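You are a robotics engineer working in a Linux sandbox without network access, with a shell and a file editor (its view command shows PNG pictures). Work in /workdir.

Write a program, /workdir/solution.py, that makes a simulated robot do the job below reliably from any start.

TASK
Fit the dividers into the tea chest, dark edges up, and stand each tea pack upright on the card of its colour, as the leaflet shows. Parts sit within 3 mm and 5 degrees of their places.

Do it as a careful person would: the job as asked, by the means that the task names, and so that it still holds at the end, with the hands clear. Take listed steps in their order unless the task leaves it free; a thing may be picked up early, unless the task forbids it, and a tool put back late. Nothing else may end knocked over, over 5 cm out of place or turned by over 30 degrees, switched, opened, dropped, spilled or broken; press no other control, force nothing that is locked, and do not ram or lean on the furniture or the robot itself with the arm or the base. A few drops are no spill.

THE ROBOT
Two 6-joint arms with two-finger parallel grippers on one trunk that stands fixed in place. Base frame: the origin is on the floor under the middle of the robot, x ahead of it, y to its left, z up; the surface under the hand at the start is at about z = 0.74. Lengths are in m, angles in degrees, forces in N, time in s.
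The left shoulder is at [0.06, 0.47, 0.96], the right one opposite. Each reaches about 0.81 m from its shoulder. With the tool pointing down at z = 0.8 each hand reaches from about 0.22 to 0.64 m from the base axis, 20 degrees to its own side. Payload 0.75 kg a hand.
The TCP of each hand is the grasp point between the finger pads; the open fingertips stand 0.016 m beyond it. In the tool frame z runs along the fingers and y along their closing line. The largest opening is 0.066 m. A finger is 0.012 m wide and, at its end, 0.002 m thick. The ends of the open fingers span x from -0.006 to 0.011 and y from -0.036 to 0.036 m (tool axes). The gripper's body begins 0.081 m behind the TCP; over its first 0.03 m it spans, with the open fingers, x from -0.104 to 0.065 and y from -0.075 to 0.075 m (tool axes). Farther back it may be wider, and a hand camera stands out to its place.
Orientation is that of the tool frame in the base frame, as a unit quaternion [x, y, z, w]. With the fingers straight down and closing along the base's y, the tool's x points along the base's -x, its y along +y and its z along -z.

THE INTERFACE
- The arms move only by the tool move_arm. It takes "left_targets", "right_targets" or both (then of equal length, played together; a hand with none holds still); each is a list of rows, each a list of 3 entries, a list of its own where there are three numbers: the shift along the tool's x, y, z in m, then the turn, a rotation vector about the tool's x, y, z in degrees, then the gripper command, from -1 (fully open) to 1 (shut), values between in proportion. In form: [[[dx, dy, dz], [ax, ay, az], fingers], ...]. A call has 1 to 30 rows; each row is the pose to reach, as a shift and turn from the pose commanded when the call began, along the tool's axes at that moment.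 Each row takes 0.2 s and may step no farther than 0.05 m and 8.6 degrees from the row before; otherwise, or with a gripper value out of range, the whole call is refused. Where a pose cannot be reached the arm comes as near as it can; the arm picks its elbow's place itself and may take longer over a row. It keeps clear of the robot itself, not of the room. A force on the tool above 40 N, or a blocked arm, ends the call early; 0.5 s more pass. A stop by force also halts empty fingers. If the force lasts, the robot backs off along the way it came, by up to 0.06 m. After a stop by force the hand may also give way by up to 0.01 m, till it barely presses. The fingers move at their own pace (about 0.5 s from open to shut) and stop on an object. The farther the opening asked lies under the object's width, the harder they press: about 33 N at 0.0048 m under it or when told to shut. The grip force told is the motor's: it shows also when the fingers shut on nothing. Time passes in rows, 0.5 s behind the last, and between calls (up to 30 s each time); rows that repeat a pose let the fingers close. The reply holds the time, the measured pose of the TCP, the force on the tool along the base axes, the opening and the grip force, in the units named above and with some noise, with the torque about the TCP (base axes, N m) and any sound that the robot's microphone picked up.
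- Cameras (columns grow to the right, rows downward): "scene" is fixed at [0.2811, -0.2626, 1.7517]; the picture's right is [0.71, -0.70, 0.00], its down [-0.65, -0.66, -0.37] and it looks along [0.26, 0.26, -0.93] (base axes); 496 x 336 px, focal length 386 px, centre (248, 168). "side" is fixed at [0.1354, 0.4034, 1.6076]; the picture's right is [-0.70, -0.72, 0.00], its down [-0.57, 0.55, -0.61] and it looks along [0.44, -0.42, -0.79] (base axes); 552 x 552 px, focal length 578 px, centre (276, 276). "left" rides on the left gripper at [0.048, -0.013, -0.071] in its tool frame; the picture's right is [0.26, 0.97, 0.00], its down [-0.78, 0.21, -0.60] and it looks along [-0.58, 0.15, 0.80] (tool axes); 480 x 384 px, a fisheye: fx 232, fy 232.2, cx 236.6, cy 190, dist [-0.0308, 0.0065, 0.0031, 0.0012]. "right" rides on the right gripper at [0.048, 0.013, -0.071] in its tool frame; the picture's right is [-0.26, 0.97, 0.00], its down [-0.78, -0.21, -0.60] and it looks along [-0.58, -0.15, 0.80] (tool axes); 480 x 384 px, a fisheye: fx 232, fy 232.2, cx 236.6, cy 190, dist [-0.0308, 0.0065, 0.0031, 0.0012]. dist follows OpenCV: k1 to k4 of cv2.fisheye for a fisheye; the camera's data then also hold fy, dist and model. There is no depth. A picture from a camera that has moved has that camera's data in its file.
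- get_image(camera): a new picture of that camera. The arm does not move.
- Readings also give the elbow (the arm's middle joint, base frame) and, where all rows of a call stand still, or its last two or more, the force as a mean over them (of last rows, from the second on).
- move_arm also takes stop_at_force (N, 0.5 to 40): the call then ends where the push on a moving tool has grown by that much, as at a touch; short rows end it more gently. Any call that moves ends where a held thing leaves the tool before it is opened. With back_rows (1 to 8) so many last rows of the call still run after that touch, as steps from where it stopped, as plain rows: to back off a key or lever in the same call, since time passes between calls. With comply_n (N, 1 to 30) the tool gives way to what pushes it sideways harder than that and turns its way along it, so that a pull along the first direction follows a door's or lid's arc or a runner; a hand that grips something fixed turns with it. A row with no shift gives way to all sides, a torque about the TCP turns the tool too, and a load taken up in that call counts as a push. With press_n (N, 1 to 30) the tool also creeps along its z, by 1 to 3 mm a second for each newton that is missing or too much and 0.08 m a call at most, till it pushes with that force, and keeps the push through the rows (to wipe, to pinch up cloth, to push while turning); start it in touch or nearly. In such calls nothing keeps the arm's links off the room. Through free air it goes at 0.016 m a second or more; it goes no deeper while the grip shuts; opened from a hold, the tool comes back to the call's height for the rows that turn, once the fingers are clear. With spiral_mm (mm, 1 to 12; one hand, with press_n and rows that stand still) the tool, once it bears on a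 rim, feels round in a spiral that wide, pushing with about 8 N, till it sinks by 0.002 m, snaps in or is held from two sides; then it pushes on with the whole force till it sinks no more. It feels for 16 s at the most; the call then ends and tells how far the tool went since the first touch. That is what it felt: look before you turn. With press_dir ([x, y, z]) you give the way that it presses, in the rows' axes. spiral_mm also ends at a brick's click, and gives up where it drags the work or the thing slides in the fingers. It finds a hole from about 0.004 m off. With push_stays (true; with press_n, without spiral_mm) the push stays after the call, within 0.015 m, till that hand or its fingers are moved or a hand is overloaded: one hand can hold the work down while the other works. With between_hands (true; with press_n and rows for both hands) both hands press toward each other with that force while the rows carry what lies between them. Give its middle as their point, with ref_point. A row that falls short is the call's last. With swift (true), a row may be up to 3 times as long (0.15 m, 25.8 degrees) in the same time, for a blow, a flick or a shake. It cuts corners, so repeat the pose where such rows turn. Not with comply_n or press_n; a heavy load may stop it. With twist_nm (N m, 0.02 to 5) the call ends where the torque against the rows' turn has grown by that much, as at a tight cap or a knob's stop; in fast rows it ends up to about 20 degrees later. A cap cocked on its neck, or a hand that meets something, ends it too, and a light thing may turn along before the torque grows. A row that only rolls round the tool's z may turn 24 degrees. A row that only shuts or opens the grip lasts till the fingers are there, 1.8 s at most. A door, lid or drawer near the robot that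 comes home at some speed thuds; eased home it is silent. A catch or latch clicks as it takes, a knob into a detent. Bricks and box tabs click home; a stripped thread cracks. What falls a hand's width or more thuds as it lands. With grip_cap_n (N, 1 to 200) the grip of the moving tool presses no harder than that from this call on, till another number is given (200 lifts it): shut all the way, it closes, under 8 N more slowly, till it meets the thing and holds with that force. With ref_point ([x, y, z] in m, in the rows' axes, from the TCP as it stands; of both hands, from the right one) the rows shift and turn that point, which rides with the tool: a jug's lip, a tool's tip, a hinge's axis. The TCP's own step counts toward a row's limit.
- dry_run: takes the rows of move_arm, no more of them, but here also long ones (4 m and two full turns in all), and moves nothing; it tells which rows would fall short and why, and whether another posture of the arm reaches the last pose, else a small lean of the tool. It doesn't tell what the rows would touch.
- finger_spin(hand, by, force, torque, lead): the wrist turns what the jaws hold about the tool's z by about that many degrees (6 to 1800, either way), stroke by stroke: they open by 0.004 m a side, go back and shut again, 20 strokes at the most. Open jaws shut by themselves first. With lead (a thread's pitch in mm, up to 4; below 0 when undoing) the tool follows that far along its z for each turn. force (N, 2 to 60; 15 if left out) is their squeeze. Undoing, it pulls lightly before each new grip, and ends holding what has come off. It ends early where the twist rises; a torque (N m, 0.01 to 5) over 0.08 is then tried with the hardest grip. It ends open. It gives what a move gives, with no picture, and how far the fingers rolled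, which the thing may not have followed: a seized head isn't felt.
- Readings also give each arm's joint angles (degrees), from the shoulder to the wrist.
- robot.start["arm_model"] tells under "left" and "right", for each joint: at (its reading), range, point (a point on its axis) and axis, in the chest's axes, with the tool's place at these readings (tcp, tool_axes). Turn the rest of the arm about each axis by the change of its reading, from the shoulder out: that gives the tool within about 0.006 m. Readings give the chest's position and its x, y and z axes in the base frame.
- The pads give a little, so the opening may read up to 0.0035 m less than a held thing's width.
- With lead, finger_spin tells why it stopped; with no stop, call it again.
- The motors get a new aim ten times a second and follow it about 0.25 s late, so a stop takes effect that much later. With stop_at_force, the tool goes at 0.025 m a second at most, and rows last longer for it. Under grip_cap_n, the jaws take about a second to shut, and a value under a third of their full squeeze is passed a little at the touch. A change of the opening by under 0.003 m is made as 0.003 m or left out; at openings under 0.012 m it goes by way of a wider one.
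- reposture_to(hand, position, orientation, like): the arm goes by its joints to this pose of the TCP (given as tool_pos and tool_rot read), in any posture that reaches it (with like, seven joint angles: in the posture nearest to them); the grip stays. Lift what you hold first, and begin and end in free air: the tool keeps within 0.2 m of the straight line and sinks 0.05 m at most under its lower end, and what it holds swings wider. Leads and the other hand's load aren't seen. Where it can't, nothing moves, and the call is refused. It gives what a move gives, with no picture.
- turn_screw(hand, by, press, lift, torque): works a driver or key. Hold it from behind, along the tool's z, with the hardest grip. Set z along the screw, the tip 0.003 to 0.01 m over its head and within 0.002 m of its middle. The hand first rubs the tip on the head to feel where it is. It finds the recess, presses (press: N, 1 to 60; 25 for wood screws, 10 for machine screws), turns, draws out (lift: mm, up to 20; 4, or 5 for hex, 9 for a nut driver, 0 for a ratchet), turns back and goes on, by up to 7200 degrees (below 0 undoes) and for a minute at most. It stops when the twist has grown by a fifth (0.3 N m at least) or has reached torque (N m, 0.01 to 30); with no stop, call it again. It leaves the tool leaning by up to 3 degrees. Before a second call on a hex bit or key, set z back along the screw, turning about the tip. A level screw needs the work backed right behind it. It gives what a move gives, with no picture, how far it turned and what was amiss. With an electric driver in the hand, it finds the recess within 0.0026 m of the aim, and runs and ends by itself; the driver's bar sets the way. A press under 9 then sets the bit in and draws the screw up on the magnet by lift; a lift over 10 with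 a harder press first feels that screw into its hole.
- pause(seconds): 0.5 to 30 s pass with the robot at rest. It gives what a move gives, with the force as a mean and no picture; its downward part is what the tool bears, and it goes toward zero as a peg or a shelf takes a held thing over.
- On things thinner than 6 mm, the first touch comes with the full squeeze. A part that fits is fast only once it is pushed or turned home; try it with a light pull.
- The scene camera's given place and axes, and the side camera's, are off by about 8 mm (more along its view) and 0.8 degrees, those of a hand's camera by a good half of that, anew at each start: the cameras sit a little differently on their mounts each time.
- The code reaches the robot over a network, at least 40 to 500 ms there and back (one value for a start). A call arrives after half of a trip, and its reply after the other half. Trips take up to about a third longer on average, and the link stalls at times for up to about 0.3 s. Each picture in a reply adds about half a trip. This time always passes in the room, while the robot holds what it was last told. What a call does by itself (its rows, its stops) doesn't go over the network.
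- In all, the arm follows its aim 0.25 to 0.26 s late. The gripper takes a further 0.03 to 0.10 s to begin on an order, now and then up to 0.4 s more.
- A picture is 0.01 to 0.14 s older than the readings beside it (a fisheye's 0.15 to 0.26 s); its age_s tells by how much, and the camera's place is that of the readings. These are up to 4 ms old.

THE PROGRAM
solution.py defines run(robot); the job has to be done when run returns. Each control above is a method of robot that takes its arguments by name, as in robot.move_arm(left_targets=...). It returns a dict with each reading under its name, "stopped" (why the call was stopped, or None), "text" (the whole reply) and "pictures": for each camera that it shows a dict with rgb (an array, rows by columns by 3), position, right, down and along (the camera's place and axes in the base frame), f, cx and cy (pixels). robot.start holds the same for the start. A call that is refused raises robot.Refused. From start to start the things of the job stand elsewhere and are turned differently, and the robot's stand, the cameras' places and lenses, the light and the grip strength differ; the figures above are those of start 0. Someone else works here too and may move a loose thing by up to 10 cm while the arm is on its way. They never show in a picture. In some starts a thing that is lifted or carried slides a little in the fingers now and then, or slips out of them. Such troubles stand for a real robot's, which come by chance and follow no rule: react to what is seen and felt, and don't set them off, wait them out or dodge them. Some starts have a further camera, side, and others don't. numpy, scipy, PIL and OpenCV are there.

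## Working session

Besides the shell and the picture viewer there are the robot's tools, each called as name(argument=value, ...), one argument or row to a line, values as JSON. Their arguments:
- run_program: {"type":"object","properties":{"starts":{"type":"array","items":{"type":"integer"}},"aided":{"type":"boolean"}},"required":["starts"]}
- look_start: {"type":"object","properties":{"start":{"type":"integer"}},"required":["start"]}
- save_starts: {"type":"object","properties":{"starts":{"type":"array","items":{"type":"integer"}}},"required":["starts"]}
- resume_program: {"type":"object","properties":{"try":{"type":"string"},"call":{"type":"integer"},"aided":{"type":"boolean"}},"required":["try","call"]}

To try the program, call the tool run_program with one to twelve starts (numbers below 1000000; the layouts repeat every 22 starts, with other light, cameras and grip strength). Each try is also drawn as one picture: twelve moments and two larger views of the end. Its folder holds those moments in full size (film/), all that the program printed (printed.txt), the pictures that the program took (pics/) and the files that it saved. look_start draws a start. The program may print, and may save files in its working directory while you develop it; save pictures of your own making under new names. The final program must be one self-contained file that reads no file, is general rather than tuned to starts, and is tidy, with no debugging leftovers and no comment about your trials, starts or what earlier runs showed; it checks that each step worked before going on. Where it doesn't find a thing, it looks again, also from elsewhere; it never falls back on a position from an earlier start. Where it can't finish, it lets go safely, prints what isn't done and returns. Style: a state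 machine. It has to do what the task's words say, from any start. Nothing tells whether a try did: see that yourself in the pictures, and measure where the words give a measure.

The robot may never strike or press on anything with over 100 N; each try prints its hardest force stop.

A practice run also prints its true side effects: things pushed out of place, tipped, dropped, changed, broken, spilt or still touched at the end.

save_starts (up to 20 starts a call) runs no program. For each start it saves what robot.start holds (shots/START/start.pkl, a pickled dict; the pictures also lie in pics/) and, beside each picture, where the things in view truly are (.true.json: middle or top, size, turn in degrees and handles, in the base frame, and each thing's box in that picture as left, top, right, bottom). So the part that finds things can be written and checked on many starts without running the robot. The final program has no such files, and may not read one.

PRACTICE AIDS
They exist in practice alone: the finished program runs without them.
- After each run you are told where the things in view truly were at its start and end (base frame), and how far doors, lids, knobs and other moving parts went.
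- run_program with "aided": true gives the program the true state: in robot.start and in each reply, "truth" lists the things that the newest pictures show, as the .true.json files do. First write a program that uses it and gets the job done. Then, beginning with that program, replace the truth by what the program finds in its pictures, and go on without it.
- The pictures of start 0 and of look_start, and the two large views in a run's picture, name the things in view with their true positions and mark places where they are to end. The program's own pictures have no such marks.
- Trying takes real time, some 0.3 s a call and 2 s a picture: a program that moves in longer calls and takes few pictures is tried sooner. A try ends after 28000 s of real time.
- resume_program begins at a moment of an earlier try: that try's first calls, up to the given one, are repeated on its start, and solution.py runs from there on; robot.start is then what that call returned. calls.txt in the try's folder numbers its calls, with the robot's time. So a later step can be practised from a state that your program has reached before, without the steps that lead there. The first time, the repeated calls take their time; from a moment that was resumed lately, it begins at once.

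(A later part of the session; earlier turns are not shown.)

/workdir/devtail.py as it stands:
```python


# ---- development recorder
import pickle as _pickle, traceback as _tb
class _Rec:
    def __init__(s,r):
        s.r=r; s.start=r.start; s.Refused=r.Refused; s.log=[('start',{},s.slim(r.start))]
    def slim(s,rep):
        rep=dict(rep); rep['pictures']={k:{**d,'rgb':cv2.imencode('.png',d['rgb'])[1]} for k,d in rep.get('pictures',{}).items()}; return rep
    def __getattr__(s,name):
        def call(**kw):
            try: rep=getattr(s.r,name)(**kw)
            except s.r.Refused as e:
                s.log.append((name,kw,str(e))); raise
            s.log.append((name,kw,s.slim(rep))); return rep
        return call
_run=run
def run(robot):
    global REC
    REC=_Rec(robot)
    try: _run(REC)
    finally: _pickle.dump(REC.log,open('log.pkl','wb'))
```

```bash
cd /workdir && ls && wc -l src/* && cat build.sh && cat src/10_geometry.py src/40_arm.py
```

```text
an1.pkl
an1.py
an2.py
base_dev.py
build.sh
bundle.py
chestfit.pkl
cmp.py
collect.py
devtail.py
e1.py
ed.py
ex.py
exp1.py
exp2.py
exp3.py
exp_drop.py
fing0.pkl
fing1.pkl
first.py
fitchest.py
fitfinger.py
fsets.py
kin.py
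kinfit.pkl
lib.py
mont.py
moved.py
off.pkl
pics
reach.py
replay.py
runs
shots
show.py
solution.py
src
src_v1
start0
t_a.py
t_b1.py
t_b2.py
t_c2.py
t_c3.py
t_c4.py
t_c5.py
t_c6.py
t_c7.py
t_cal.py
t_collect.py
t_dims.py
t_dims2.py
t_dims3.py
t_dims4.py
t_first.py
t_home.py
t_joint.py
t_k1.py
t_k2.py
t_kin.py
t_lag.py
t_lag2.py
t_lag3.py
t_lag4.py
t_lay.py
t_off.py
t_off2.py
t_p2.py
t_packs.py
t_r1.py
t_r2.py
t_scene.py
t_weak.py
tr.sh
trace.py
trall.sh
truth.py
v
views.pkl
vis.py
weak.py
   85 src/10_geometry.py
  313 src/20_vision.py
  151 src/30_parts.py
  204 src/40_arm.py
  215 src/50_world.py
  271 src/60_skills.py
  270 src/90_job.py
 1509 total
#!/bin/bash
# build.sh final | build.sh dev [mainfile]
cd /workdir
if [ "$1" = final ]; then cat src/[1-9]*.py | grep -v "# DEV" > solution.py; else cat src/[1-8]*.py ${2:-src/9*.py} devtail.py > solution.py; fi
python3 -c "import ast;ast.parse(open('solution.py').read())" && wc -l solution.py
from collections import Counter
from contextlib import suppress
from itertools import product

import cv2
import numpy as np
from scipy.ndimage import gaussian_filter1d, grey_dilation
from scipy.optimize import least_squares, linear_sum_assignment
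from scipy.spatial.transform import Rotation

MM = 0.001


# ---------------------------------------------------------------- geometry

def pose(rotation=np.eye(3), position=(0, 0, 0)):
    frame = np.eye(4)
    frame[:3, :3], frame[:3, 3] = rotation, position
    return frame


def shift(x=0.0, y=0.0, z=0.0):
    return pose(position=(x, y, z))


def offset(x=0.0, y=0.0, z=0.0):
    """A shift given in mm."""
    return shift(x * MM, y * MM, z * MM)


def turn(axis, degrees):
    return pose(Rotation.from_euler(axis, degrees, degrees=True).as_matrix())


def inverse(frame):
    return pose(frame[:3, :3].T, -frame[:3, :3].T @ frame[:3, 3])


def carry(frame, points):
    return np.asarray(points, float) @ frame[:3, :3].T + frame[:3, 3]


def from_vector(vector):
    """A frame from a shift (m) and a rotation vector (rad)."""
    return pose(Rotation.from_rotvec(vector[3:]).as_matrix(), vector[:3])


def to_vector(frame):
    return np.r_[frame[:3, 3], Rotation.from_matrix(frame[:3, :3]).as_rotvec()]


def orthonormal(columns):
    left, _, right = np.linalg.svd(np.array(columns, float).T)
    return left @ right


def unit(vectors):
    return vectors / (np.linalg.norm(vectors, axis=-1, keepdims=True) + 1e-12)


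def heading(frame):
    return np.degrees(np.arctan2(frame[1, 0], frame[0, 0]))


def wrapped(degrees, period=360.0):
    return (degrees + period / 2) % period - period / 2


def gap(first, second):
    """Distance (m) and angle (degrees) between two frames."""
    vector = to_vector(inverse(first) @ second)
    return np.linalg.norm(vector[:3]), np.degrees(np.linalg.norm(vector[3:]))


def blend(first, second, share):
    return first @ from_vector(share * to_vector(inverse(first) @ second))


def doubt(millimetres, degrees, frame=np.eye(4)):
    """Covariance of a pose that is unsure by so much along and about the axes of frame."""
    sigma = np.r_[np.broadcast_to(millimetres, 3) * MM, np.radians(np.broadcast_to(degrees, 3))]
    rotation = frame[:3, :3]
    lever = np.cross(frame[:3, 3], rotation.T).T
    adjoint = np.block([[rotation, lever], [np.zeros((3, 3)), rotation]])
    return adjoint @ np.diag(sigma ** 2) @ adjoint.T


# ---------------------------------------------------------------- the arms

FULL_OPENING = 66.0
FINGERTIPS = offset(3.5, 0, 16)
FINGER_WAIST = np.array([12.0, 0.0, -2.0]) * MM
DOWN = turn("y", 180)
JOINTS = [0, 1, 3, 4, 5, 6]


class Setback(Exception):
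    """A step did not work out; the state machine decides how to go on."""


def leaning(degrees):
    """The tool with its fingertips at the origin, pointing down, its wrist tipped toward the camera's side (-x)."""
    return turn("y", -degrees) @ DOWN @ inverse(FINGERTIPS)


class Linkage:
    """Forward and inverse kinematics of one arm."""

    def __init__(self, start, side):
        model, base = start["arm_model"][side], np.array(start["chest position"])
        self.zero = np.array(model["at"])[JOINTS]
        self.limits = np.array(model["range"])[JOINTS]
        self.points = np.array(model["point"])[JOINTS] + base
        self.axes = unit(np.array(model["axis"])[JOINTS])
        self.tool = pose(orthonormal(model["tool_axes"]), model["tcp"] + base)
        self.shoulder, self.wrist = self.points[1], carry(inverse(self.tool), self.points[4])
        self.span = np.linalg.norm(self.points[[1, 4]] - self.points[2], axis=1).sum()

    def forward(self, angles):
        frame, points, axes = np.eye(4), [], []
        rotations = Rotation.from_rotvec(self.axes * (angles - self.zero)[:, None], degrees=True).as_matrix()
        for point, axis, rotation in zip(self.points, self.axes, rotations):
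            points.append(carry(frame, point))
            axes.append(frame[:3, :3] @ axis)
            frame = frame @ pose(rotation, point - rotation @ point)
        frame = frame @ self.tool
        return frame, np.radians(np.hstack([np.cross(axes, frame[:3, 3] - points), axes])).T

    def solve(self, target, angles):
        for _ in range(25):
            frame, jacobian = self.forward(angles)
            error = np.r_[target[:3, 3] - frame[:3, 3], to_vector(target @ inverse(frame))[3:]]
            if abs(error).max() < 1e-6:
                break
            step = np.linalg.solve(jacobian.T @ jacobian + 1e-9 * np.eye(6), jacobian.T @ error)
            angles = angles + step * min(1.0, 25.0 / abs(step).max())
        return angles

    def slack(self, target):
        """The degrees that the joints have to spare at a pose; below zero it is out of reach."""
        spare = 250 * (0.99 - np.linalg.norm(carry(target, self.wrist) - self.shoulder) / self.span)
        if spare < 0:
            return spare - 20
        angles = self.solve(target, self.zero)
        return min(spare, *(angles - self.limits[:, 0]), *(self.limits[:, 1] - angles))


class Arm:
    """One arm with its gripper and camera; frame is the pose of its tool.

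    The joints read off by a bias, which is found from pictures. Each joint also trails its command
    by a lag that depends on the way it last turned; the lags are learnt from the readings.
    """

    BIAS = 1.2, 0.4, 0.5, 2.5, 2.5, 2.5
    LEAST_TURN = np.array([0.03, 0.05, 0.08, 0.1, 0.12, 0.15])
    LEARNING = [0.45, 0.45, 0.45, 0.15, 0.15, 0.3], [0, 0.3, 0.3, 0.1, 0.1, 0]

    def __init__(self, robot, side):
        self.robot, self.side = robot, side
        self.sign = 1 if side == "left" else -1
        self.linkage = Linkage(robot.start, side)
        self.bias = np.zeros(6)
        self.lag = np.array([[0.2, 1.7, 0.9, 0.07, 0.03, 0.2], [-0.25, 0.25, 0.15, -0.07, -0.03, -0.2]])
        self.note(robot.start)
        self.command, self.opening = self.frame, FULL_OPENING
        self.told_mount = inverse(self.frame) @ View.told_place(robot.start["pictures"][side])
        self.mount, self.balance = self.told_mount, None

    def read(self, reading, angles):
        self.angles = self.linkage.solve(reading, angles) + self.bias
        self.frame = self.linkage.forward(self.angles)[0]

    def note(self, reply):
        rotation = Rotation.from_quat(reply[f"{self.side}_tool_rot"]).as_matrix()
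        self.read(pose(rotation, reply[f"{self.side}_tool_pos"]), np.array(reply[f"{self.side}_joint angles"])[JOINTS])
        self.width = reply[f"{self.side}_width"] / MM

    def send(self, commands, **options):
        fingers = float(np.clip(1 - 2 * self.opening / FULL_OPENING, -1, 1))
        for first in range(0, len(commands), 30):
            batch = commands[first:first + 30]
            steps = [to_vector(inverse(self.command) @ command) for command in batch]
            rows = [[step[:3].tolist(), np.degrees(step[3:]).tolist(), fingers] for step in steps]
            reply = self.robot.move_arm(**{f"{self.side}_targets": rows}, **options)
            self.note(reply)
            self.command = batch[-1]
            if reply["stopped"] or "out of reach" in reply["text"]:
                self.command = self.linkage.forward(self.angles - self.bias)[0]
                raise Setback(f"the {self.side} arm stopped: {reply['stopped'] or 'out of reach'}")

    def move(self, *targets, pace=30.0, free=True):
        """Go through the targets in straight lines, at pace mm a row; free means that nothing is touched."""
        commands, start, angles, way = [self.command], self.frame, self.angles, np.zeros(6)
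        for target in targets:
            if self.linkage.slack(target) < 0:
                raise Setback(f"the {self.side} arm does not reach {target[:3, 3].round(2)}")
            distance, angle = gap(start, target)
            count = int(max(distance / MM / pace, angle / min(7.0, pace / 3))) + 1
            for share in np.arange(1, count + 1) / count:
                following = self.linkage.solve(blend(start, target, share), angles)
                way = np.sign(following - angles) * (abs(following - angles) * count > self.LEAST_TURN)
                angles = following
                lag = self.lag.mean(0) + way * (self.lag[1] - self.lag[0]) / 2
                last, command = commands[-1], self.linkage.forward(angles - self.bias - lag)[0]
                parts = int(max(np.divide(gap(last, command), (0.048, 8.3)))) + 1
                commands += [blend(last, command, part / parts) for part in range(1, parts + 1)]
            start = target
        self.send(commands[1:] + commands[-1:])
        if free:
            error = np.clip(self.angles - angles, -1, 1) * abs(way)
            self.lag += error * np.where(way * np.array([[-1], [1]]) > 0, *self.LEARNING)

    def miss(self, target, point=(0, 0, 0)):
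        """How far (mm) a point of the tool frame is from where the target has it; height counts less."""
        return np.linalg.norm((carry(self.frame, point) - carry(target, point)) * (1, 1, 0.5)) / MM

    def settle(self, target, tolerance=1.0, point=(0, 0, 0), pace=10.0, tries=4):
        for _ in range(tries):
            if self.miss(target, point) > tolerance:
                self.move(target, pace=pace)

    def rise(self, millimetres, pace=15.0):
        self.move(offset(z=millimetres) @ self.frame, pace=pace)

    def relax(self):
        """Stop pushing."""
        self.move(self.frame, free=False)

    def grip(self, opening, force=None):
        self.opening = opening
        self.send([self.command] * 2, **({"grip_cap_n": force} if force else {}))

    def park(self):
        """Go to the side by the joints, which also makes the commanded pose known."""
        target, like = shift(0.22, self.sign * 0.62, 1.0) @ DOWN, np.zeros(7)
        like[JOINTS] = self.linkage.solve(target, self.angles)
        self.note(self.robot.reposture_to(hand=self.side, position=target[:3, 3].tolist(), like=like.tolist(),
                                          orientation=Rotation.from_matrix(target[:3, :3]).as_quat().tolist()))
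        self.command = target

    def picture(self):
        return self.robot.get_image(camera=self.side)["pictures"][self.side]

    def look(self):
        picture = self.picture()
        self.read(View.told_place(picture) @ inverse(self.told_mount), self.angles)
        view = View(picture, self.frame @ self.mount, self.balance)
        self.balance = view.balance
        for sign in (-1, 1):
            for part in FINGER_PARTS:
                view.cover(np.add(part, (0, self.width / 2, 0)) * (MM, sign * MM, MM), self.frame)
        return view

    def find_mount(self):
        """Find how the camera sits on the hand from the outline of the fingers."""
        frame, covariance, quality = np.eye(4), doubt((4, 4, 8), 0.45, self.told_mount), []
        for opening in (FULL_OPENING, 35.0):
            self.grip(opening)
            view = View(self.picture(), self.told_mount, np.ones(3))
            fit = Fit(view, lambda eye: finger_shape(self.width), frame, covariance)
            frame, covariance = fit.frame, fit.covariance
            quality.append(fit.quality)
        if min(quality) < 0.6:
            raise Setback(f"the {self.side} fingers are not to be seen")
        self.mount = inverse(frame) @ self.told_mount

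    def correct(self, bias):
        self.bias, self.angles = self.bias + bias, self.angles + bias
        self.frame = self.linkage.forward(self.angles)[0]


def find_biases(arms, sightings):
    """Correct the arms by sightings (arm, angles, pose in the tool frame) of one thing; returns the thing's pose."""
    def thing(values):
        return shift(*values[12:14], TABLE) @ turn("z", values[14])

    def errors(values):
        biases = dict(zip(arms, values[:12].reshape(2, 6)))
        misses = [to_vector(seen @ inverse(thing(values)) @ arm.linkage.forward(angles + biases[arm])[0])
                  for arm, angles, seen in sightings]
        return np.r_[np.ravel(misses / np.repeat([0.7 * MM, np.radians(0.15)], 3)), values[:12] / np.tile(Arm.BIAS, 2)]

    result = least_squares(errors, np.r_[np.zeros(12), np.mean(BENCH[:2]), 0, 0])
    if abs(result.fun).max() > 10:
        raise Setback("the views of the chest do not agree")
    for arm, bias in zip(arms, result.x[:12].reshape(2, 6)):
        arm.correct(bias)
    return thing(result.x)
```

```bash
cd /workdir && cat src/20_vision.py src/30_parts.py
```

```text
# ---------------------------------------------------------------- pictures

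TABLE = 0.74
BENCH = (0.20, 0.80, -0.58, 0.58)
HUES = {"red": (0, 9), "orange": (24, 8), "yellow": (50, 11), "green": (125, 35),
        "blue": (218, 22), "purple": (283, 25)}


def ramp(value, low, high):
    return np.clip((value - low) / (high - low), 0.0, 1.0)


def likeness(rgb, colour, faded=False):
    """How much white-balanced pixels look like the named colour, from 0 to 1; faded allows for glare and shade."""
    hsv = cv2.cvtColor(np.ascontiguousarray(rgb, np.float32), cv2.COLOR_RGB2HSV)
    hue, saturation, value = hsv[..., 0], hsv[..., 1], hsv[..., 2]
    if colour == "white":
        return ramp(saturation, 0.28, 0.18) * ramp(value, 170, 225)
    if colour == "black":
        return ramp(saturation * value, 24, 12) * ramp(value, 125, 95)
    if colour == "table":
        return ramp(saturation, 0.2, 0.12) * ramp(value, 60, 100)
    if colour == "wood":
        return ramp(abs(hue - 36), 11, 7) * ramp(saturation, 0.28, 0.37) * ramp(value, 30, 60)
    if colour == "brown":
        return ramp(abs(wrapped(hue - 20)), 28, 20) * ramp(saturation, 0.1, 0.2)
    if colour == "cool":
        return ramp(abs(hue - 200), 115, 100) * ramp(saturation, 0.25, 0.4) * ramp(value, 40, 70)
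    middle, spread = HUES[colour]
    least = {"red": 0.4, "orange": 0.4, "yellow": 0.22 - 0.17 * ramp(value, 240, 252)}.get(colour, 0.22)
    if faded:
        least, spread, value = least * (0.9 - 0.6 * ramp(value, 160, 220)), 1.2 * spread, 3 * value
    return (ramp(abs(wrapped(hue - middle)), 1.5 * spread, 0.8 * spread)
            * ramp(saturation, least, least + 0.12) * ramp(saturation * value, 15, 35))


class View:
    """One picture with its lens, its place, and the part of it that is free of the fingers."""

    def __init__(self, picture, place=None, balance=None):
        self.rgb = cv2.GaussianBlur(picture["rgb"].astype(np.float32), (0, 0), 0.6)
        self.focal = np.array([picture["f"], picture.get("fy", picture["f"])])
        self.centre = np.array([picture["cx"], picture["cy"]])
        self.distortion = picture.get("dist")
        self.place = self.told_place(picture) if place is None else place
        self.free = np.zeros(self.rgb.shape[:2], np.uint8)
        self.free[2:-2, 2:-2] = 1
        if self.distortion is not None:
            rows, columns = np.indices(self.free.shape)
            self.free[np.hypot(columns - self.centre[0], rows - self.centre[1]) > 234] = 0
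        self.balance = self.table_balance() if balance is None else balance
        self.rgb *= 1 + (self.balance - 1) * ramp(self.rgb[..., 1:2], 254, 235)

    @staticmethod
    def told_place(picture):
        return pose(orthonormal([picture["right"], picture["down"], picture["along"]]), picture["position"])

    def pixels(self, points, frame=np.eye(4)):
        """Where points, given in frame, lie in the picture."""
        seen = carry(inverse(self.place) @ frame, points)
        if self.distortion is None:
            return seen[..., :2] / seen[..., 2:] * self.focal + self.centre
        radius = np.hypot(seen[..., :1], seen[..., 1:2]) + 1e-12
        angle = np.minimum(np.arctan2(radius, seen[..., 2:]), 1.7)
        stretch = np.polyval([*self.distortion[::-1], 1.0], angle ** 2)
        return seen[..., :2] * (angle * stretch / radius) * self.focal + self.centre

    @staticmethod
    def sample(image, pixels):
        return cv2.remap(image, pixels.astype(np.float32), None, cv2.INTER_LINEAR)

    def table_balance(self):
        """Gains that turn the grey table neutral."""
        pixels = self.pixels(grid((0.21, 0.6, -0.5, 0.5), TABLE, 5 * MM))
        colours = self.sample(self.rgb, pixels)[self.sample(self.free, pixels) > 0]
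        colours = colours[(colours.min(1) > 90) & (colours.max(1) < 250)]
        if len(colours) < 20:
            return np.ones(3, np.float32)
        tint = np.ptp(colours, axis=1) / colours.max(1)
        colours = colours[tint < np.percentile(tint, 20) + 0.1]
        return np.median(colours.mean(1, keepdims=True) / colours, axis=0)

    def cover(self, corners, frame, margin=3):
        """Rule out the pixels of a convex body."""
        corners = np.asarray(corners, float)
        share = np.linspace(0, 1, 9)[:, None, None, None]
        points = (corners[:, None] * share + corners[None] * (1 - share)).reshape(-1, 3)
        outline = cv2.convexHull(np.round(self.pixels(points, frame)).astype(np.int32))
        cv2.fillConvexPoly(self.free, outline, 0)
        cv2.polylines(self.free, [outline], True, 0, 2 * margin)


def grid(area, height, step):
    x, y = np.meshgrid(np.arange(area[0] + step / 2, area[1], step),
                       np.arange(area[2] + step / 2, area[3], step), indexing="ij")
    return np.stack([x, y, np.full_like(x, height)], axis=-1)


def around(point, reach):
    return point[0] - reach, point[0] + reach, point[1] - reach, point[1] + reach


def search(view, layers, level, area, headings):
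    """Slide a pattern of coloured layers (colour, weight, points) over an area.

    Returns the best pose and its score; a perfect match scores the sum of the positive weights.
    """
    step = 3 * MM
    half = int(max(np.linalg.norm(points[:, :2], axis=1).max() for *_, points in layers) / step) + 2
    wide = np.add(area, np.array([-1, 1, -1, 1]) * half * step)
    maps = []
    for colour, weight, points in layers:
        cells = grid(wide, level + points[0, 2], step)
        pixels = view.pixels(cells)
        seen = view.sample(likeness(view.rgb, colour), pixels)
        seen = cv2.morphologyEx(seen, cv2.MORPH_CLOSE, np.ones((3, 3)))
        maps.append(weight * np.where(view.sample(view.free, pixels) > 0, seen, 0.4).astype(np.float32))
    best = None, -np.inf
    for angle in headings:
        total = 0.0
        for (*_, points), values in zip(layers, maps):
            kernel = np.zeros((2 * half + 1, 2 * half + 1), np.float32)
            spots = np.round(carry(turn("z", angle), points)[:, :2] / step).astype(int) + half
            np.add.at(kernel, tuple(spots.T), 1.0 / len(spots))
            total = total + cv2.filter2D(values, -1, kernel)[half:-half, half:-half]
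        row, column = np.unravel_index(total.argmax(), total.shape)
        if total[row, column] > best[1]:
            best = shift(*cells[row + half, column + half, :2], level) @ turn("z", angle), total[row, column]
    return best


# ---------------------------------------------------------------- fitting outlines

class Shape:
    """Edges to look for, and the boxes that can hide them. Measures are given in mm."""

    def __init__(self):
        self.points, self.along, self.inward = np.zeros((3, 0, 3))
        self.kinds = np.zeros(0, object)
        self.boxes = []

    def line(self, start, end, inward, kind, spacing=4.0):
        start, end = np.array(start, float), np.array(end, float)
        count = max(2, int(np.linalg.norm(end - start) / spacing + 0.123))
        points = start + (end - start) * ((np.arange(count) + 0.7) / (count + 0.4))[:, None]
        self.points = np.vstack([self.points, points * MM])
        self.along = np.vstack([self.along, np.tile(unit(end - start), (count, 1))])
        self.inward = np.vstack([self.inward, np.tile(unit(np.array(inward, float)), (count, 1))])
        self.kinds = np.append(self.kinds, [kind] * count)

    def rectangle(self, x0, x1, y0, y1, z, kind, sides="xXyY", spacing=4.0):
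        lines = {"x": ((x0, y0, z), (x0, y1, z), (x1 - x0, 0, 0)), "X": ((x1, y0, z), (x1, y1, z), (x0 - x1, 0, 0)),
                 "y": ((x0, y0, z), (x1, y0, z), (0, y1 - y0, 0)), "Y": ((x0, y1, z), (x1, y1, z), (0, y0 - y1, 0))}
        for side in sides:
            self.line(*lines[side], kind, spacing)

    def box(self, corner, opposite, eye=None, outline=None, crease=None, spacing=4.0):
        """A solid box; with eye, also its outline and its inner creases as seen from there."""
        low, high = np.minimum(corner, opposite) * 1.0, np.maximum(corner, opposite) * 1.0
        self.boxes.append((np.eye(4), low * MM, high * MM))
        if eye is None:
            return
        for axis in range(3):
            across = [(axis + 1) % 3, (axis + 2) % 3]
            for signs in np.array([(-1, -1), (-1, 1), (1, -1), (1, 1)]):
                start, end, inward = low.copy(), high.copy(), np.zeros(3)
                start[across] = end[across] = np.where(signs > 0, high[across], low[across])
                inward[across] = -signs
                facing = unit(eye / MM - (start + end) / 2)[across] * signs
                if facing.min() < 0 < facing.max() and outline:
                    self.line(start, end, inward, outline, spacing)
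                elif facing.min() > 0.06 and crease:
                    self.line(start, end, inward, crease, spacing)

    def add(self, other, frame, edges=True):
        self.boxes += [(frame @ inner, low, high) for inner, low, high in other.boxes]
        if edges:
            self.points = np.vstack([self.points, carry(frame, other.points)])
            self.along = np.vstack([self.along, other.along @ frame[:3, :3].T])
            self.inward = np.vstack([self.inward, other.inward @ frame[:3, :3].T])
            self.kinds = np.append(self.kinds, other.kinds)
        return self

    def distance(self, points):
        """Roughly how far each point is from the boxes; inside, it is below zero."""
        least = np.inf
        for frame, low, high in self.boxes:
            local = carry(inverse(frame), points)
            least = np.minimum(least, np.maximum(low - local, local - high).max(-1))
        return least

    def visible(self, eye):
        shown = np.ones(len(self.points), bool)
        for frame, low, high in self.boxes:
            origin = carry(inverse(frame), eye)
            rays = carry(inverse(frame), self.points) - origin + 1e-12
            first, second = (low + 0.1 * MM - origin) / rays, (high - 0.1 * MM - origin) / rays
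            enter, leave = np.minimum(first, second).max(1), np.maximum(first, second).min(1)
            shown &= ~((enter < leave) & (enter < 1) & (leave > 0))
        return shown


def plausible(kind, inner, outer):
    """How well the colours on the two sides of a step suit this kind of edge, from 0 to 1."""
    lighter = np.log((inner.max(-1) + 15) / (outer.max(-1) + 15))
    if kind == "light":
        return ramp(lighter, 0.0, 0.12)
    if kind == "dark":
        return ramp(-lighter, 0.0, 0.12)
    if kind == "finger":
        return ramp(-lighter, 0.1, 0.4) * ramp(inner.max(-1), 130, 90) * ramp(outer.max(-1), 50, 90)
    if kind == "strip":
        return ramp((outer - inner) @ np.array([0.5, 0.5, -0.8]), 2, 10) * (1 - 0.7 * likeness(inner, "wood"))
    if kind == "wood":
        return 0.35 + 0.65 * likeness(inner, "wood")
    if kind == "card":
        return np.maximum(ramp(lighter, 0.0, 0.12), likeness(outer, "brown") - 0.7 * likeness(inner, "brown"))
    if kind == "tray":
        return likeness(inner, "brown") * likeness(outer, "table")
    colour, *crease = kind.split()
    if colour == "white":
        inside, outside = (ramp(np.ptp(rgb, axis=-1) / (rgb.max(-1) + 1), 0.42, 0.3) * ramp(rgb.max(-1), 55, 85)
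                           for rgb in (inner, outer))
        return inside * (outside if crease else 0.6 + 0.4 * ramp(lighter, 0.0, 0.12))
    inside, outside = (np.maximum(likeness(rgb, colour), 0.7 * likeness(rgb, colour, faded=True)) for rgb in (inner, outer))
    return np.maximum(inside * (outside if crease else 1 - 0.5 * outside), 0.28)


class Steps:
    """The colour steps that lie across a shape's edges in a picture, near where a pose puts them."""

    PITCH = 0.5

    def __init__(self, view, shape, frame, root, least_reach):
        shown = shape.visible(carry(inverse(frame), view.place[:3, 3]))
        shown &= view.sample(view.free, view.pixels(shape.points, frame)[None])[0] > 0
        self.count = int(shown.sum())
        if self.count < 8:
            return
        self.points, self.kinds = shape.points[shown], shape.kinds[shown]
        self.spots = view.pixels(self.points, frame)
        slope = np.stack([view.pixels(self.points + 1e-5 * axis, frame) - self.spots for axis in np.eye(3)], 1) / 1e-5
        tangent = unit(np.einsum("ni,nij->nj", shape.along[shown], slope))
        normal = tangent[:, ::-1] * (-1, 1)
        self.normal = normal * np.sign(np.einsum("ni,nij,nj->n", shape.inward[shown], slope, normal))[:, None]
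        push = np.einsum("nij,nj->ni", slope, self.normal)
        self.effect = np.hstack([push, np.cross(self.points, push)]) @ root
        self.spread = np.linalg.norm(self.effect, axis=1)
        self.reach = int(np.clip(3 * np.percentile(self.spread, 90), 5, 60)) if least_reach is None else least_reach
        offsets = np.arange(-self.reach - 2, self.reach + 2.1, self.PITCH)
        track = self.spots[:, None] + offsets[:, None] * self.normal[:, None]
        colours = sum(view.sample(view.rgb, track + side * tangent[:, None]) for side in (-1, 0, 1)) / 3
        free = view.sample(view.free, track) > 0
        change = np.linalg.norm(colours[:, 4:] - colours[:, :-4] + colours[:, 3:-1] - colours[:, 1:-3], axis=-1)
        before, here, after = change[:, 1:-3], change[:, 2:-2], change[:, 3:-1]
        self.offsets = offsets[4:-4] + self.PITCH * np.clip(
            0.5 * (before - after) / np.minimum(before - 2 * here + after, -1e-6), -0.5, 0.5)
        contrast = here * np.clip(70 / (colours[:, 4:-4].max(-1) + 1), 1, 2)
        self.weights = ramp(contrast, 6, 40) ** 0.5 * ((here > before) & (here >= after) & free[:, 8:] & free[:, :-8])
        for kind in set(self.kinds):
            rows = self.kinds == kind
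            self.weights[rows] *= plausible(kind, colours[rows, 7:-1], colours[rows, 1:-7])

    def best_guess(self):
        """The change of pose, in units of its doubt, that explains the most steps."""
        random = np.random.default_rng(0)
        leaders, scale = np.zeros((1, 6)), 1.2
        for draws in (4000, 2000, 1500, 1000, 1000):
            width = max(0.8, 0.25 * scale * np.median(self.spread)) / self.PITCH
            span = np.arange(-int(2 * width), int(2 * width) + 1)
            table = grey_dilation(self.weights, structure=-(span[None] / (2 * width)) ** 2, mode="constant")
            table[:, [0, -1]] = 0
            guesses = leaders[random.integers(len(leaders), size=draws)] + scale * random.normal(size=(draws, 6))
            guesses = np.vstack([leaders, guesses])
            cells = np.round((guesses @ self.effect.T + self.reach) / self.PITCH).astype(int)
            score = table[np.arange(self.count), np.clip(cells, 0, table.shape[1] - 1)].mean(1)
            leaders = guesses[np.argsort(0.003 * (guesses ** 2).sum(1) - score)[:30]]
            scale *= 0.45
        return leaders[0]

    def nearest(self, width):
        """For each point the offset of the likeliest step close by, and the trust in it."""
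        trust = self.weights / (1 + (self.offsets / width) ** 2) ** 2
        choice = np.arange(self.count), trust.argmax(1)
        return self.offsets[choice], trust[choice]


class Fit:
    """A shape's pose in a picture: frame, its covariance, and the share of the edges that were found."""

    def __init__(self, view, outline, frame, covariance):
        self.frame, self.covariance, self.quality, self.count, self.found = frame, covariance, 0.0, 0, 0
        root = np.linalg.cholesky(covariance + 1e-12 * np.eye(6))
        change = np.zeros(6)
        for share, width in ((1, None), (0.3, None), (1, 3.0), (1, 2.0), (1, 1.5), (1, 1.2), (1, 1.2)):
            if width is None or width > 2:
                shape = outline(carry(inverse(self.frame), view.place[:3, 3]))
            steps = Steps(view, shape, self.frame, share * root, width and 4)
            if steps.count < 8:
                return
            if width is None:
                change = change + share * steps.best_guess()
            else:
                offsets, trust = steps.nearest(width)
                information = steps.effect.T @ (steps.effect * trust[:, None]) + np.eye(6)
                change = change + np.linalg.solve(information, steps.effect.T @ (offsets * trust) - change)
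            self.frame = frame @ from_vector(root @ change)
        self.covariance = root @ np.linalg.inv(information) @ root.T
        self.count, self.found = steps.count, (trust > 0.2).sum()
        self.quality = self.found / np.hypot(self.count, 50)
        self.steps = steps


# ---------------------------------------------------------------- the parts (mm)

CHEST_X, CHEST_Y, CHEST_TOP = 86.0, 104.0, 59.2
WALL, LINING, LINING_TOP, FLOOR, FEET = 8.0, 3.8, 57.2, 11.0, 5.0
SLOT, PITCH, ROW = 9.4, 48.0, 39.0
CARD_X, CARD_Y = 28.2, 16.2
LONG, SHORT, THICKNESS, DIVIDER_TOP, NOTCH = 191.0, 155.0, 8.0, 46.0, 9.0
PACK = np.array([64.5, 34.5, 82.0])
HOLDER_X, HOLDER_Y, HOLDER_FLOOR, HOLDER_TOP, RAIL = 109.7, 59.8, 6.0, 17.8, 11.6
HOLDER_SLOTS = (-90.0, -30.0, 30.0, 90.0)
TRAY_X, TRAY_Y, TRAY_FLOOR, TRAY_TOP = 167.5, 135.0, 4.0, 12.0
COMPARTMENTS = [(x, k * PITCH) for x in (ROW, -ROW) for k in (1.5, 0.5, -0.5, -1.5)]
COLOURS = [*HUES, "white", "black"]

FINGER_PARTS = (
    [(8.3, 0, 16), (-1.5, 0, 15), (8.3, 1.5, 16), (17, 4, -27), (17, 20.5, -27), (-17, 4, -27), (-17, 20.5, -27)],
    [(17, 4, -27), (-17, 4, -27), (19, 36, -30), (-18, 36, -30), (23, 42, -42), (-23, 42, -42),
     (25, 34, -62), (-30, 34, -62), (25, 6, -62), (-30, 6, -62)])


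def hand_points(opening):
    """Points on the outside of the fingers and of the gripper's body, in the tool frame."""
    finger = [(x, y, 16 - up) for up in range(0, 43, 6)
              for x in (8.3 + 0.2 * up, 3.5, -1.2 - 0.37 * up) for y in (0, 1.4 + 0.44 * up)] + FINGER_PARTS[1]
    finger = np.add(finger, (0, opening / 2, 0))
    body = list(product(np.linspace(-104, 65, 7), np.linspace(-75, 75, 7), [-81]))
    return np.vstack([finger, finger * (1, -1, 1), body, *product((35, 65), (-30, 0, 30), [-64])]) * MM


def finger_shape(opening):
    shape = Shape()
    for sign in (-1, 1):
        def corner(x, y, z):
            return x, sign * (opening / 2 + y), z
        shape.line(corner(7.0, -0.05, 14.8), corner(-0.7, -0.1, 14.7), (0, sign, -1), "finger", 1.5)
        shape.line(corner(-1.19, -0.1, 14.72), corner(-22.68, 5.96, -44.0), (0.2, sign, 0), "finger", 3.0)
        shape.line(corner(8.27, 1.34, 16.0), corner(16.67, 19.89, -26.0), (-1, 0, 0), "finger", 3.0)
    return shape


def chest_shape(eye=None):
    shape = Shape()
    shape.box((-CHEST_X, -CHEST_Y, FEET), (CHEST_X, CHEST_Y, FLOOR))
    for angle in (0, 90, 180, 270):
        deep, wide, slots = (CHEST_Y, CHEST_X, [0]) if angle % 180 else (CHEST_X, CHEST_Y, [-PITCH, 0, PITCH])
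        side, face = Shape(), deep - WALL - LINING
        side.box((deep - WALL, -wide, FEET), (deep, wide, CHEST_TOP))
        contour = FEET if eye is not None and carry(turn("z", -angle), eye)[0] > deep * MM else CHEST_TOP
        side.line((deep, WALL - wide, contour), (deep, wide - WALL, contour), (-1, 0, 0), "dark")
        ends = [WALL + LINING - wide, *(y + s * SLOT / 2 for y in slots for s in (-1, 1)), wide - WALL - LINING]
        for start, end in zip(ends[::2], ends[1::2]):
            side.box((face, start, 0), (deep - WALL, end, LINING_TOP))
            side.rectangle(face, deep - WALL, start, end, LINING_TOP, "light", "xX")
        for y in slots:
            for sign in (-1, 1):
                edge = y + sign * SLOT / 2
                side.line((face, edge, FLOOR), (face, edge, LINING_TOP), (0, sign, 0), "light", 6.0)
                side.line((face, edge, LINING_TOP), (deep - WALL, edge, LINING_TOP), (0, sign, 0), "light")
        shape.add(side, turn("z", angle))
    for x, y in COMPARTMENTS:
        shape.rectangle(x - CARD_X, x + CARD_X, y - CARD_Y, y + CARD_Y, FLOOR + 0.3, "card", spacing=6.0)
    return shape


def divider_shape(length, eye=None):
    """A divider standing dark edge up: the long one notched on top, a short one underneath."""
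    shape, half, side = Shape(), length / 2, THICKNESS / 2
    notches = (-PITCH, 0, PITCH) if length == LONG else (0,)
    ends = [-half, *(x + s * NOTCH / 2 for x in notches for s in (-1, 1)), half]
    heights = (0, DIVIDER_TOP / 2) if length == LONG else (DIVIDER_TOP / 2, DIVIDER_TOP)
    shape.box((-half, -side, heights[0]), (half, side, heights[1]))
    for start, end in zip(ends[::2], ends[1::2]):
        shape.box((start, -side, 0), (end, side, DIVIDER_TOP))
        strip = start + 1, end - 1, 1 - side, side - 1, DIVIDER_TOP + 0.2, "strip"
        shape.rectangle(*strip, "yY", 2.5)
        shape.rectangle(*strip, "xX", 1.2)
    if eye is not None:
        near = np.copysign(side, eye[1])
        if abs(eye[1]) > (side + 4) * MM:
            shape.line((-half, near, 0), (half, near, 0), (0, 0, 1), "wood")
            for sign in (-1, 1):
                y = -near if sign * eye[0] > half * MM else near
                shape.line((sign * half, y, 0), (sign * half, y, DIVIDER_TOP), (-sign, -np.sign(y), 0), "wood")
    return shape


def holder_shape(eye=None):
    shape = Shape()
    shape.box((-HOLDER_X, -HOLDER_Y, 0), (HOLDER_X, HOLDER_Y, HOLDER_FLOOR))
    shape.rectangle(-HOLDER_X, HOLDER_X, RAIL - HOLDER_Y, HOLDER_Y - RAIL, HOLDER_FLOOR, "light", "xX", 3.0)
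    ends = [-HOLDER_X, *(x + s * RAIL / 2 for x in HOLDER_SLOTS for s in (-1, 1)), HOLDER_X]
    for sign in (-1, 1):
        for start, end in zip(ends[::2], ends[1::2]):
            inner, outer = sign * (HOLDER_Y - RAIL), sign * HOLDER_Y
            shape.box((start, inner, 0), (end, outer, HOLDER_TOP))
            shape.rectangle(start, end, inner, outer, HOLDER_TOP, "light", spacing=3.0)
    return shape


def tray_shape(eye=None):
    shape = Shape()
    shape.box((-TRAY_X, -TRAY_Y, 0), (TRAY_X, TRAY_Y, TRAY_FLOOR))
    for sign in (-1, 1):
        shape.box((sign * TRAY_X, -TRAY_Y, 0), (sign * (TRAY_X - 4), TRAY_Y, TRAY_TOP - 1))
        shape.box((-TRAY_X, sign * TRAY_Y, 0), (TRAY_X, sign * (TRAY_Y - 4), TRAY_TOP - 1))
    shape.rectangle(-TRAY_X, TRAY_X, 25 - TRAY_Y, TRAY_Y - 25, TRAY_TOP - 1, "tray", "xX")
    shape.rectangle(25 - TRAY_X, TRAY_X - 25, -TRAY_Y, TRAY_Y, TRAY_TOP - 1, "tray", "yY")
    return shape


def pack_shape(colour, eye=None):
    shape = Shape()
    shape.box(PACK * (-0.5, -0.5, 0), PACK * (0.5, 0.5, 1), eye, colour, colour + " crease", 2.5)
    return shape


def patch(half_x, half_y, z, band=None, at=(0, 0)):
    """Points that fill a level rectangle, or only a band along its border."""
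    points = grid((-half_x, half_x, -half_y, half_y), z, 2.0).reshape(-1, 3)
    if band:
        points = points[(abs(points[:, 0]) > half_x - band) | (abs(points[:, 1]) > half_y - band)]
    return (points + (*at, 0)) * MM


def chest_layers():
    return [("brown", 0.8, patch(CHEST_X, CHEST_Y, CHEST_TOP, 12)),
            ("brown", -0.8, patch(CHEST_X + 14, CHEST_Y + 14, CHEST_TOP, 12)),
            ("cool", 1.0, patch(CHEST_X - 16, CHEST_Y - 16, FLOOR)),
            ("table", -0.5, patch(CHEST_X, CHEST_Y, FLOOR))]


def holder_layers():
    return [("wood", 0.5, patch(HOLDER_X, HOLDER_Y, HOLDER_TOP)),
            ("wood", 0.5, patch(HOLDER_X, HOLDER_Y, HOLDER_TOP, 12)),
            ("wood", -0.8, patch(HOLDER_X + 24, HOLDER_Y + 24, HOLDER_TOP, 20))]


def tray_layers():
    return [("table", -1.0, patch(TRAY_X, TRAY_Y, TRAY_TOP, 24)),
            ("brown", 0.5, patch(TRAY_X, TRAY_Y, TRAY_TOP, 24)),
            ("table", 0.5, patch(TRAY_X + 20, TRAY_Y + 20, TRAY_TOP, 18))]


def pack_layers(colour, size=PACK):
    half_x, half_y, height = size * (0.5, 0.5, 1)
    body = 0.0 if colour == "white" else 0.3
    return [(colour, 1 - body, patch(half_x, half_y, height, 8)),
            (colour, body, patch(half_x, half_y, 0.3 * height)),
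            (colour, -0.8, patch(half_x + 10, half_y + 10, height, 8))]
```

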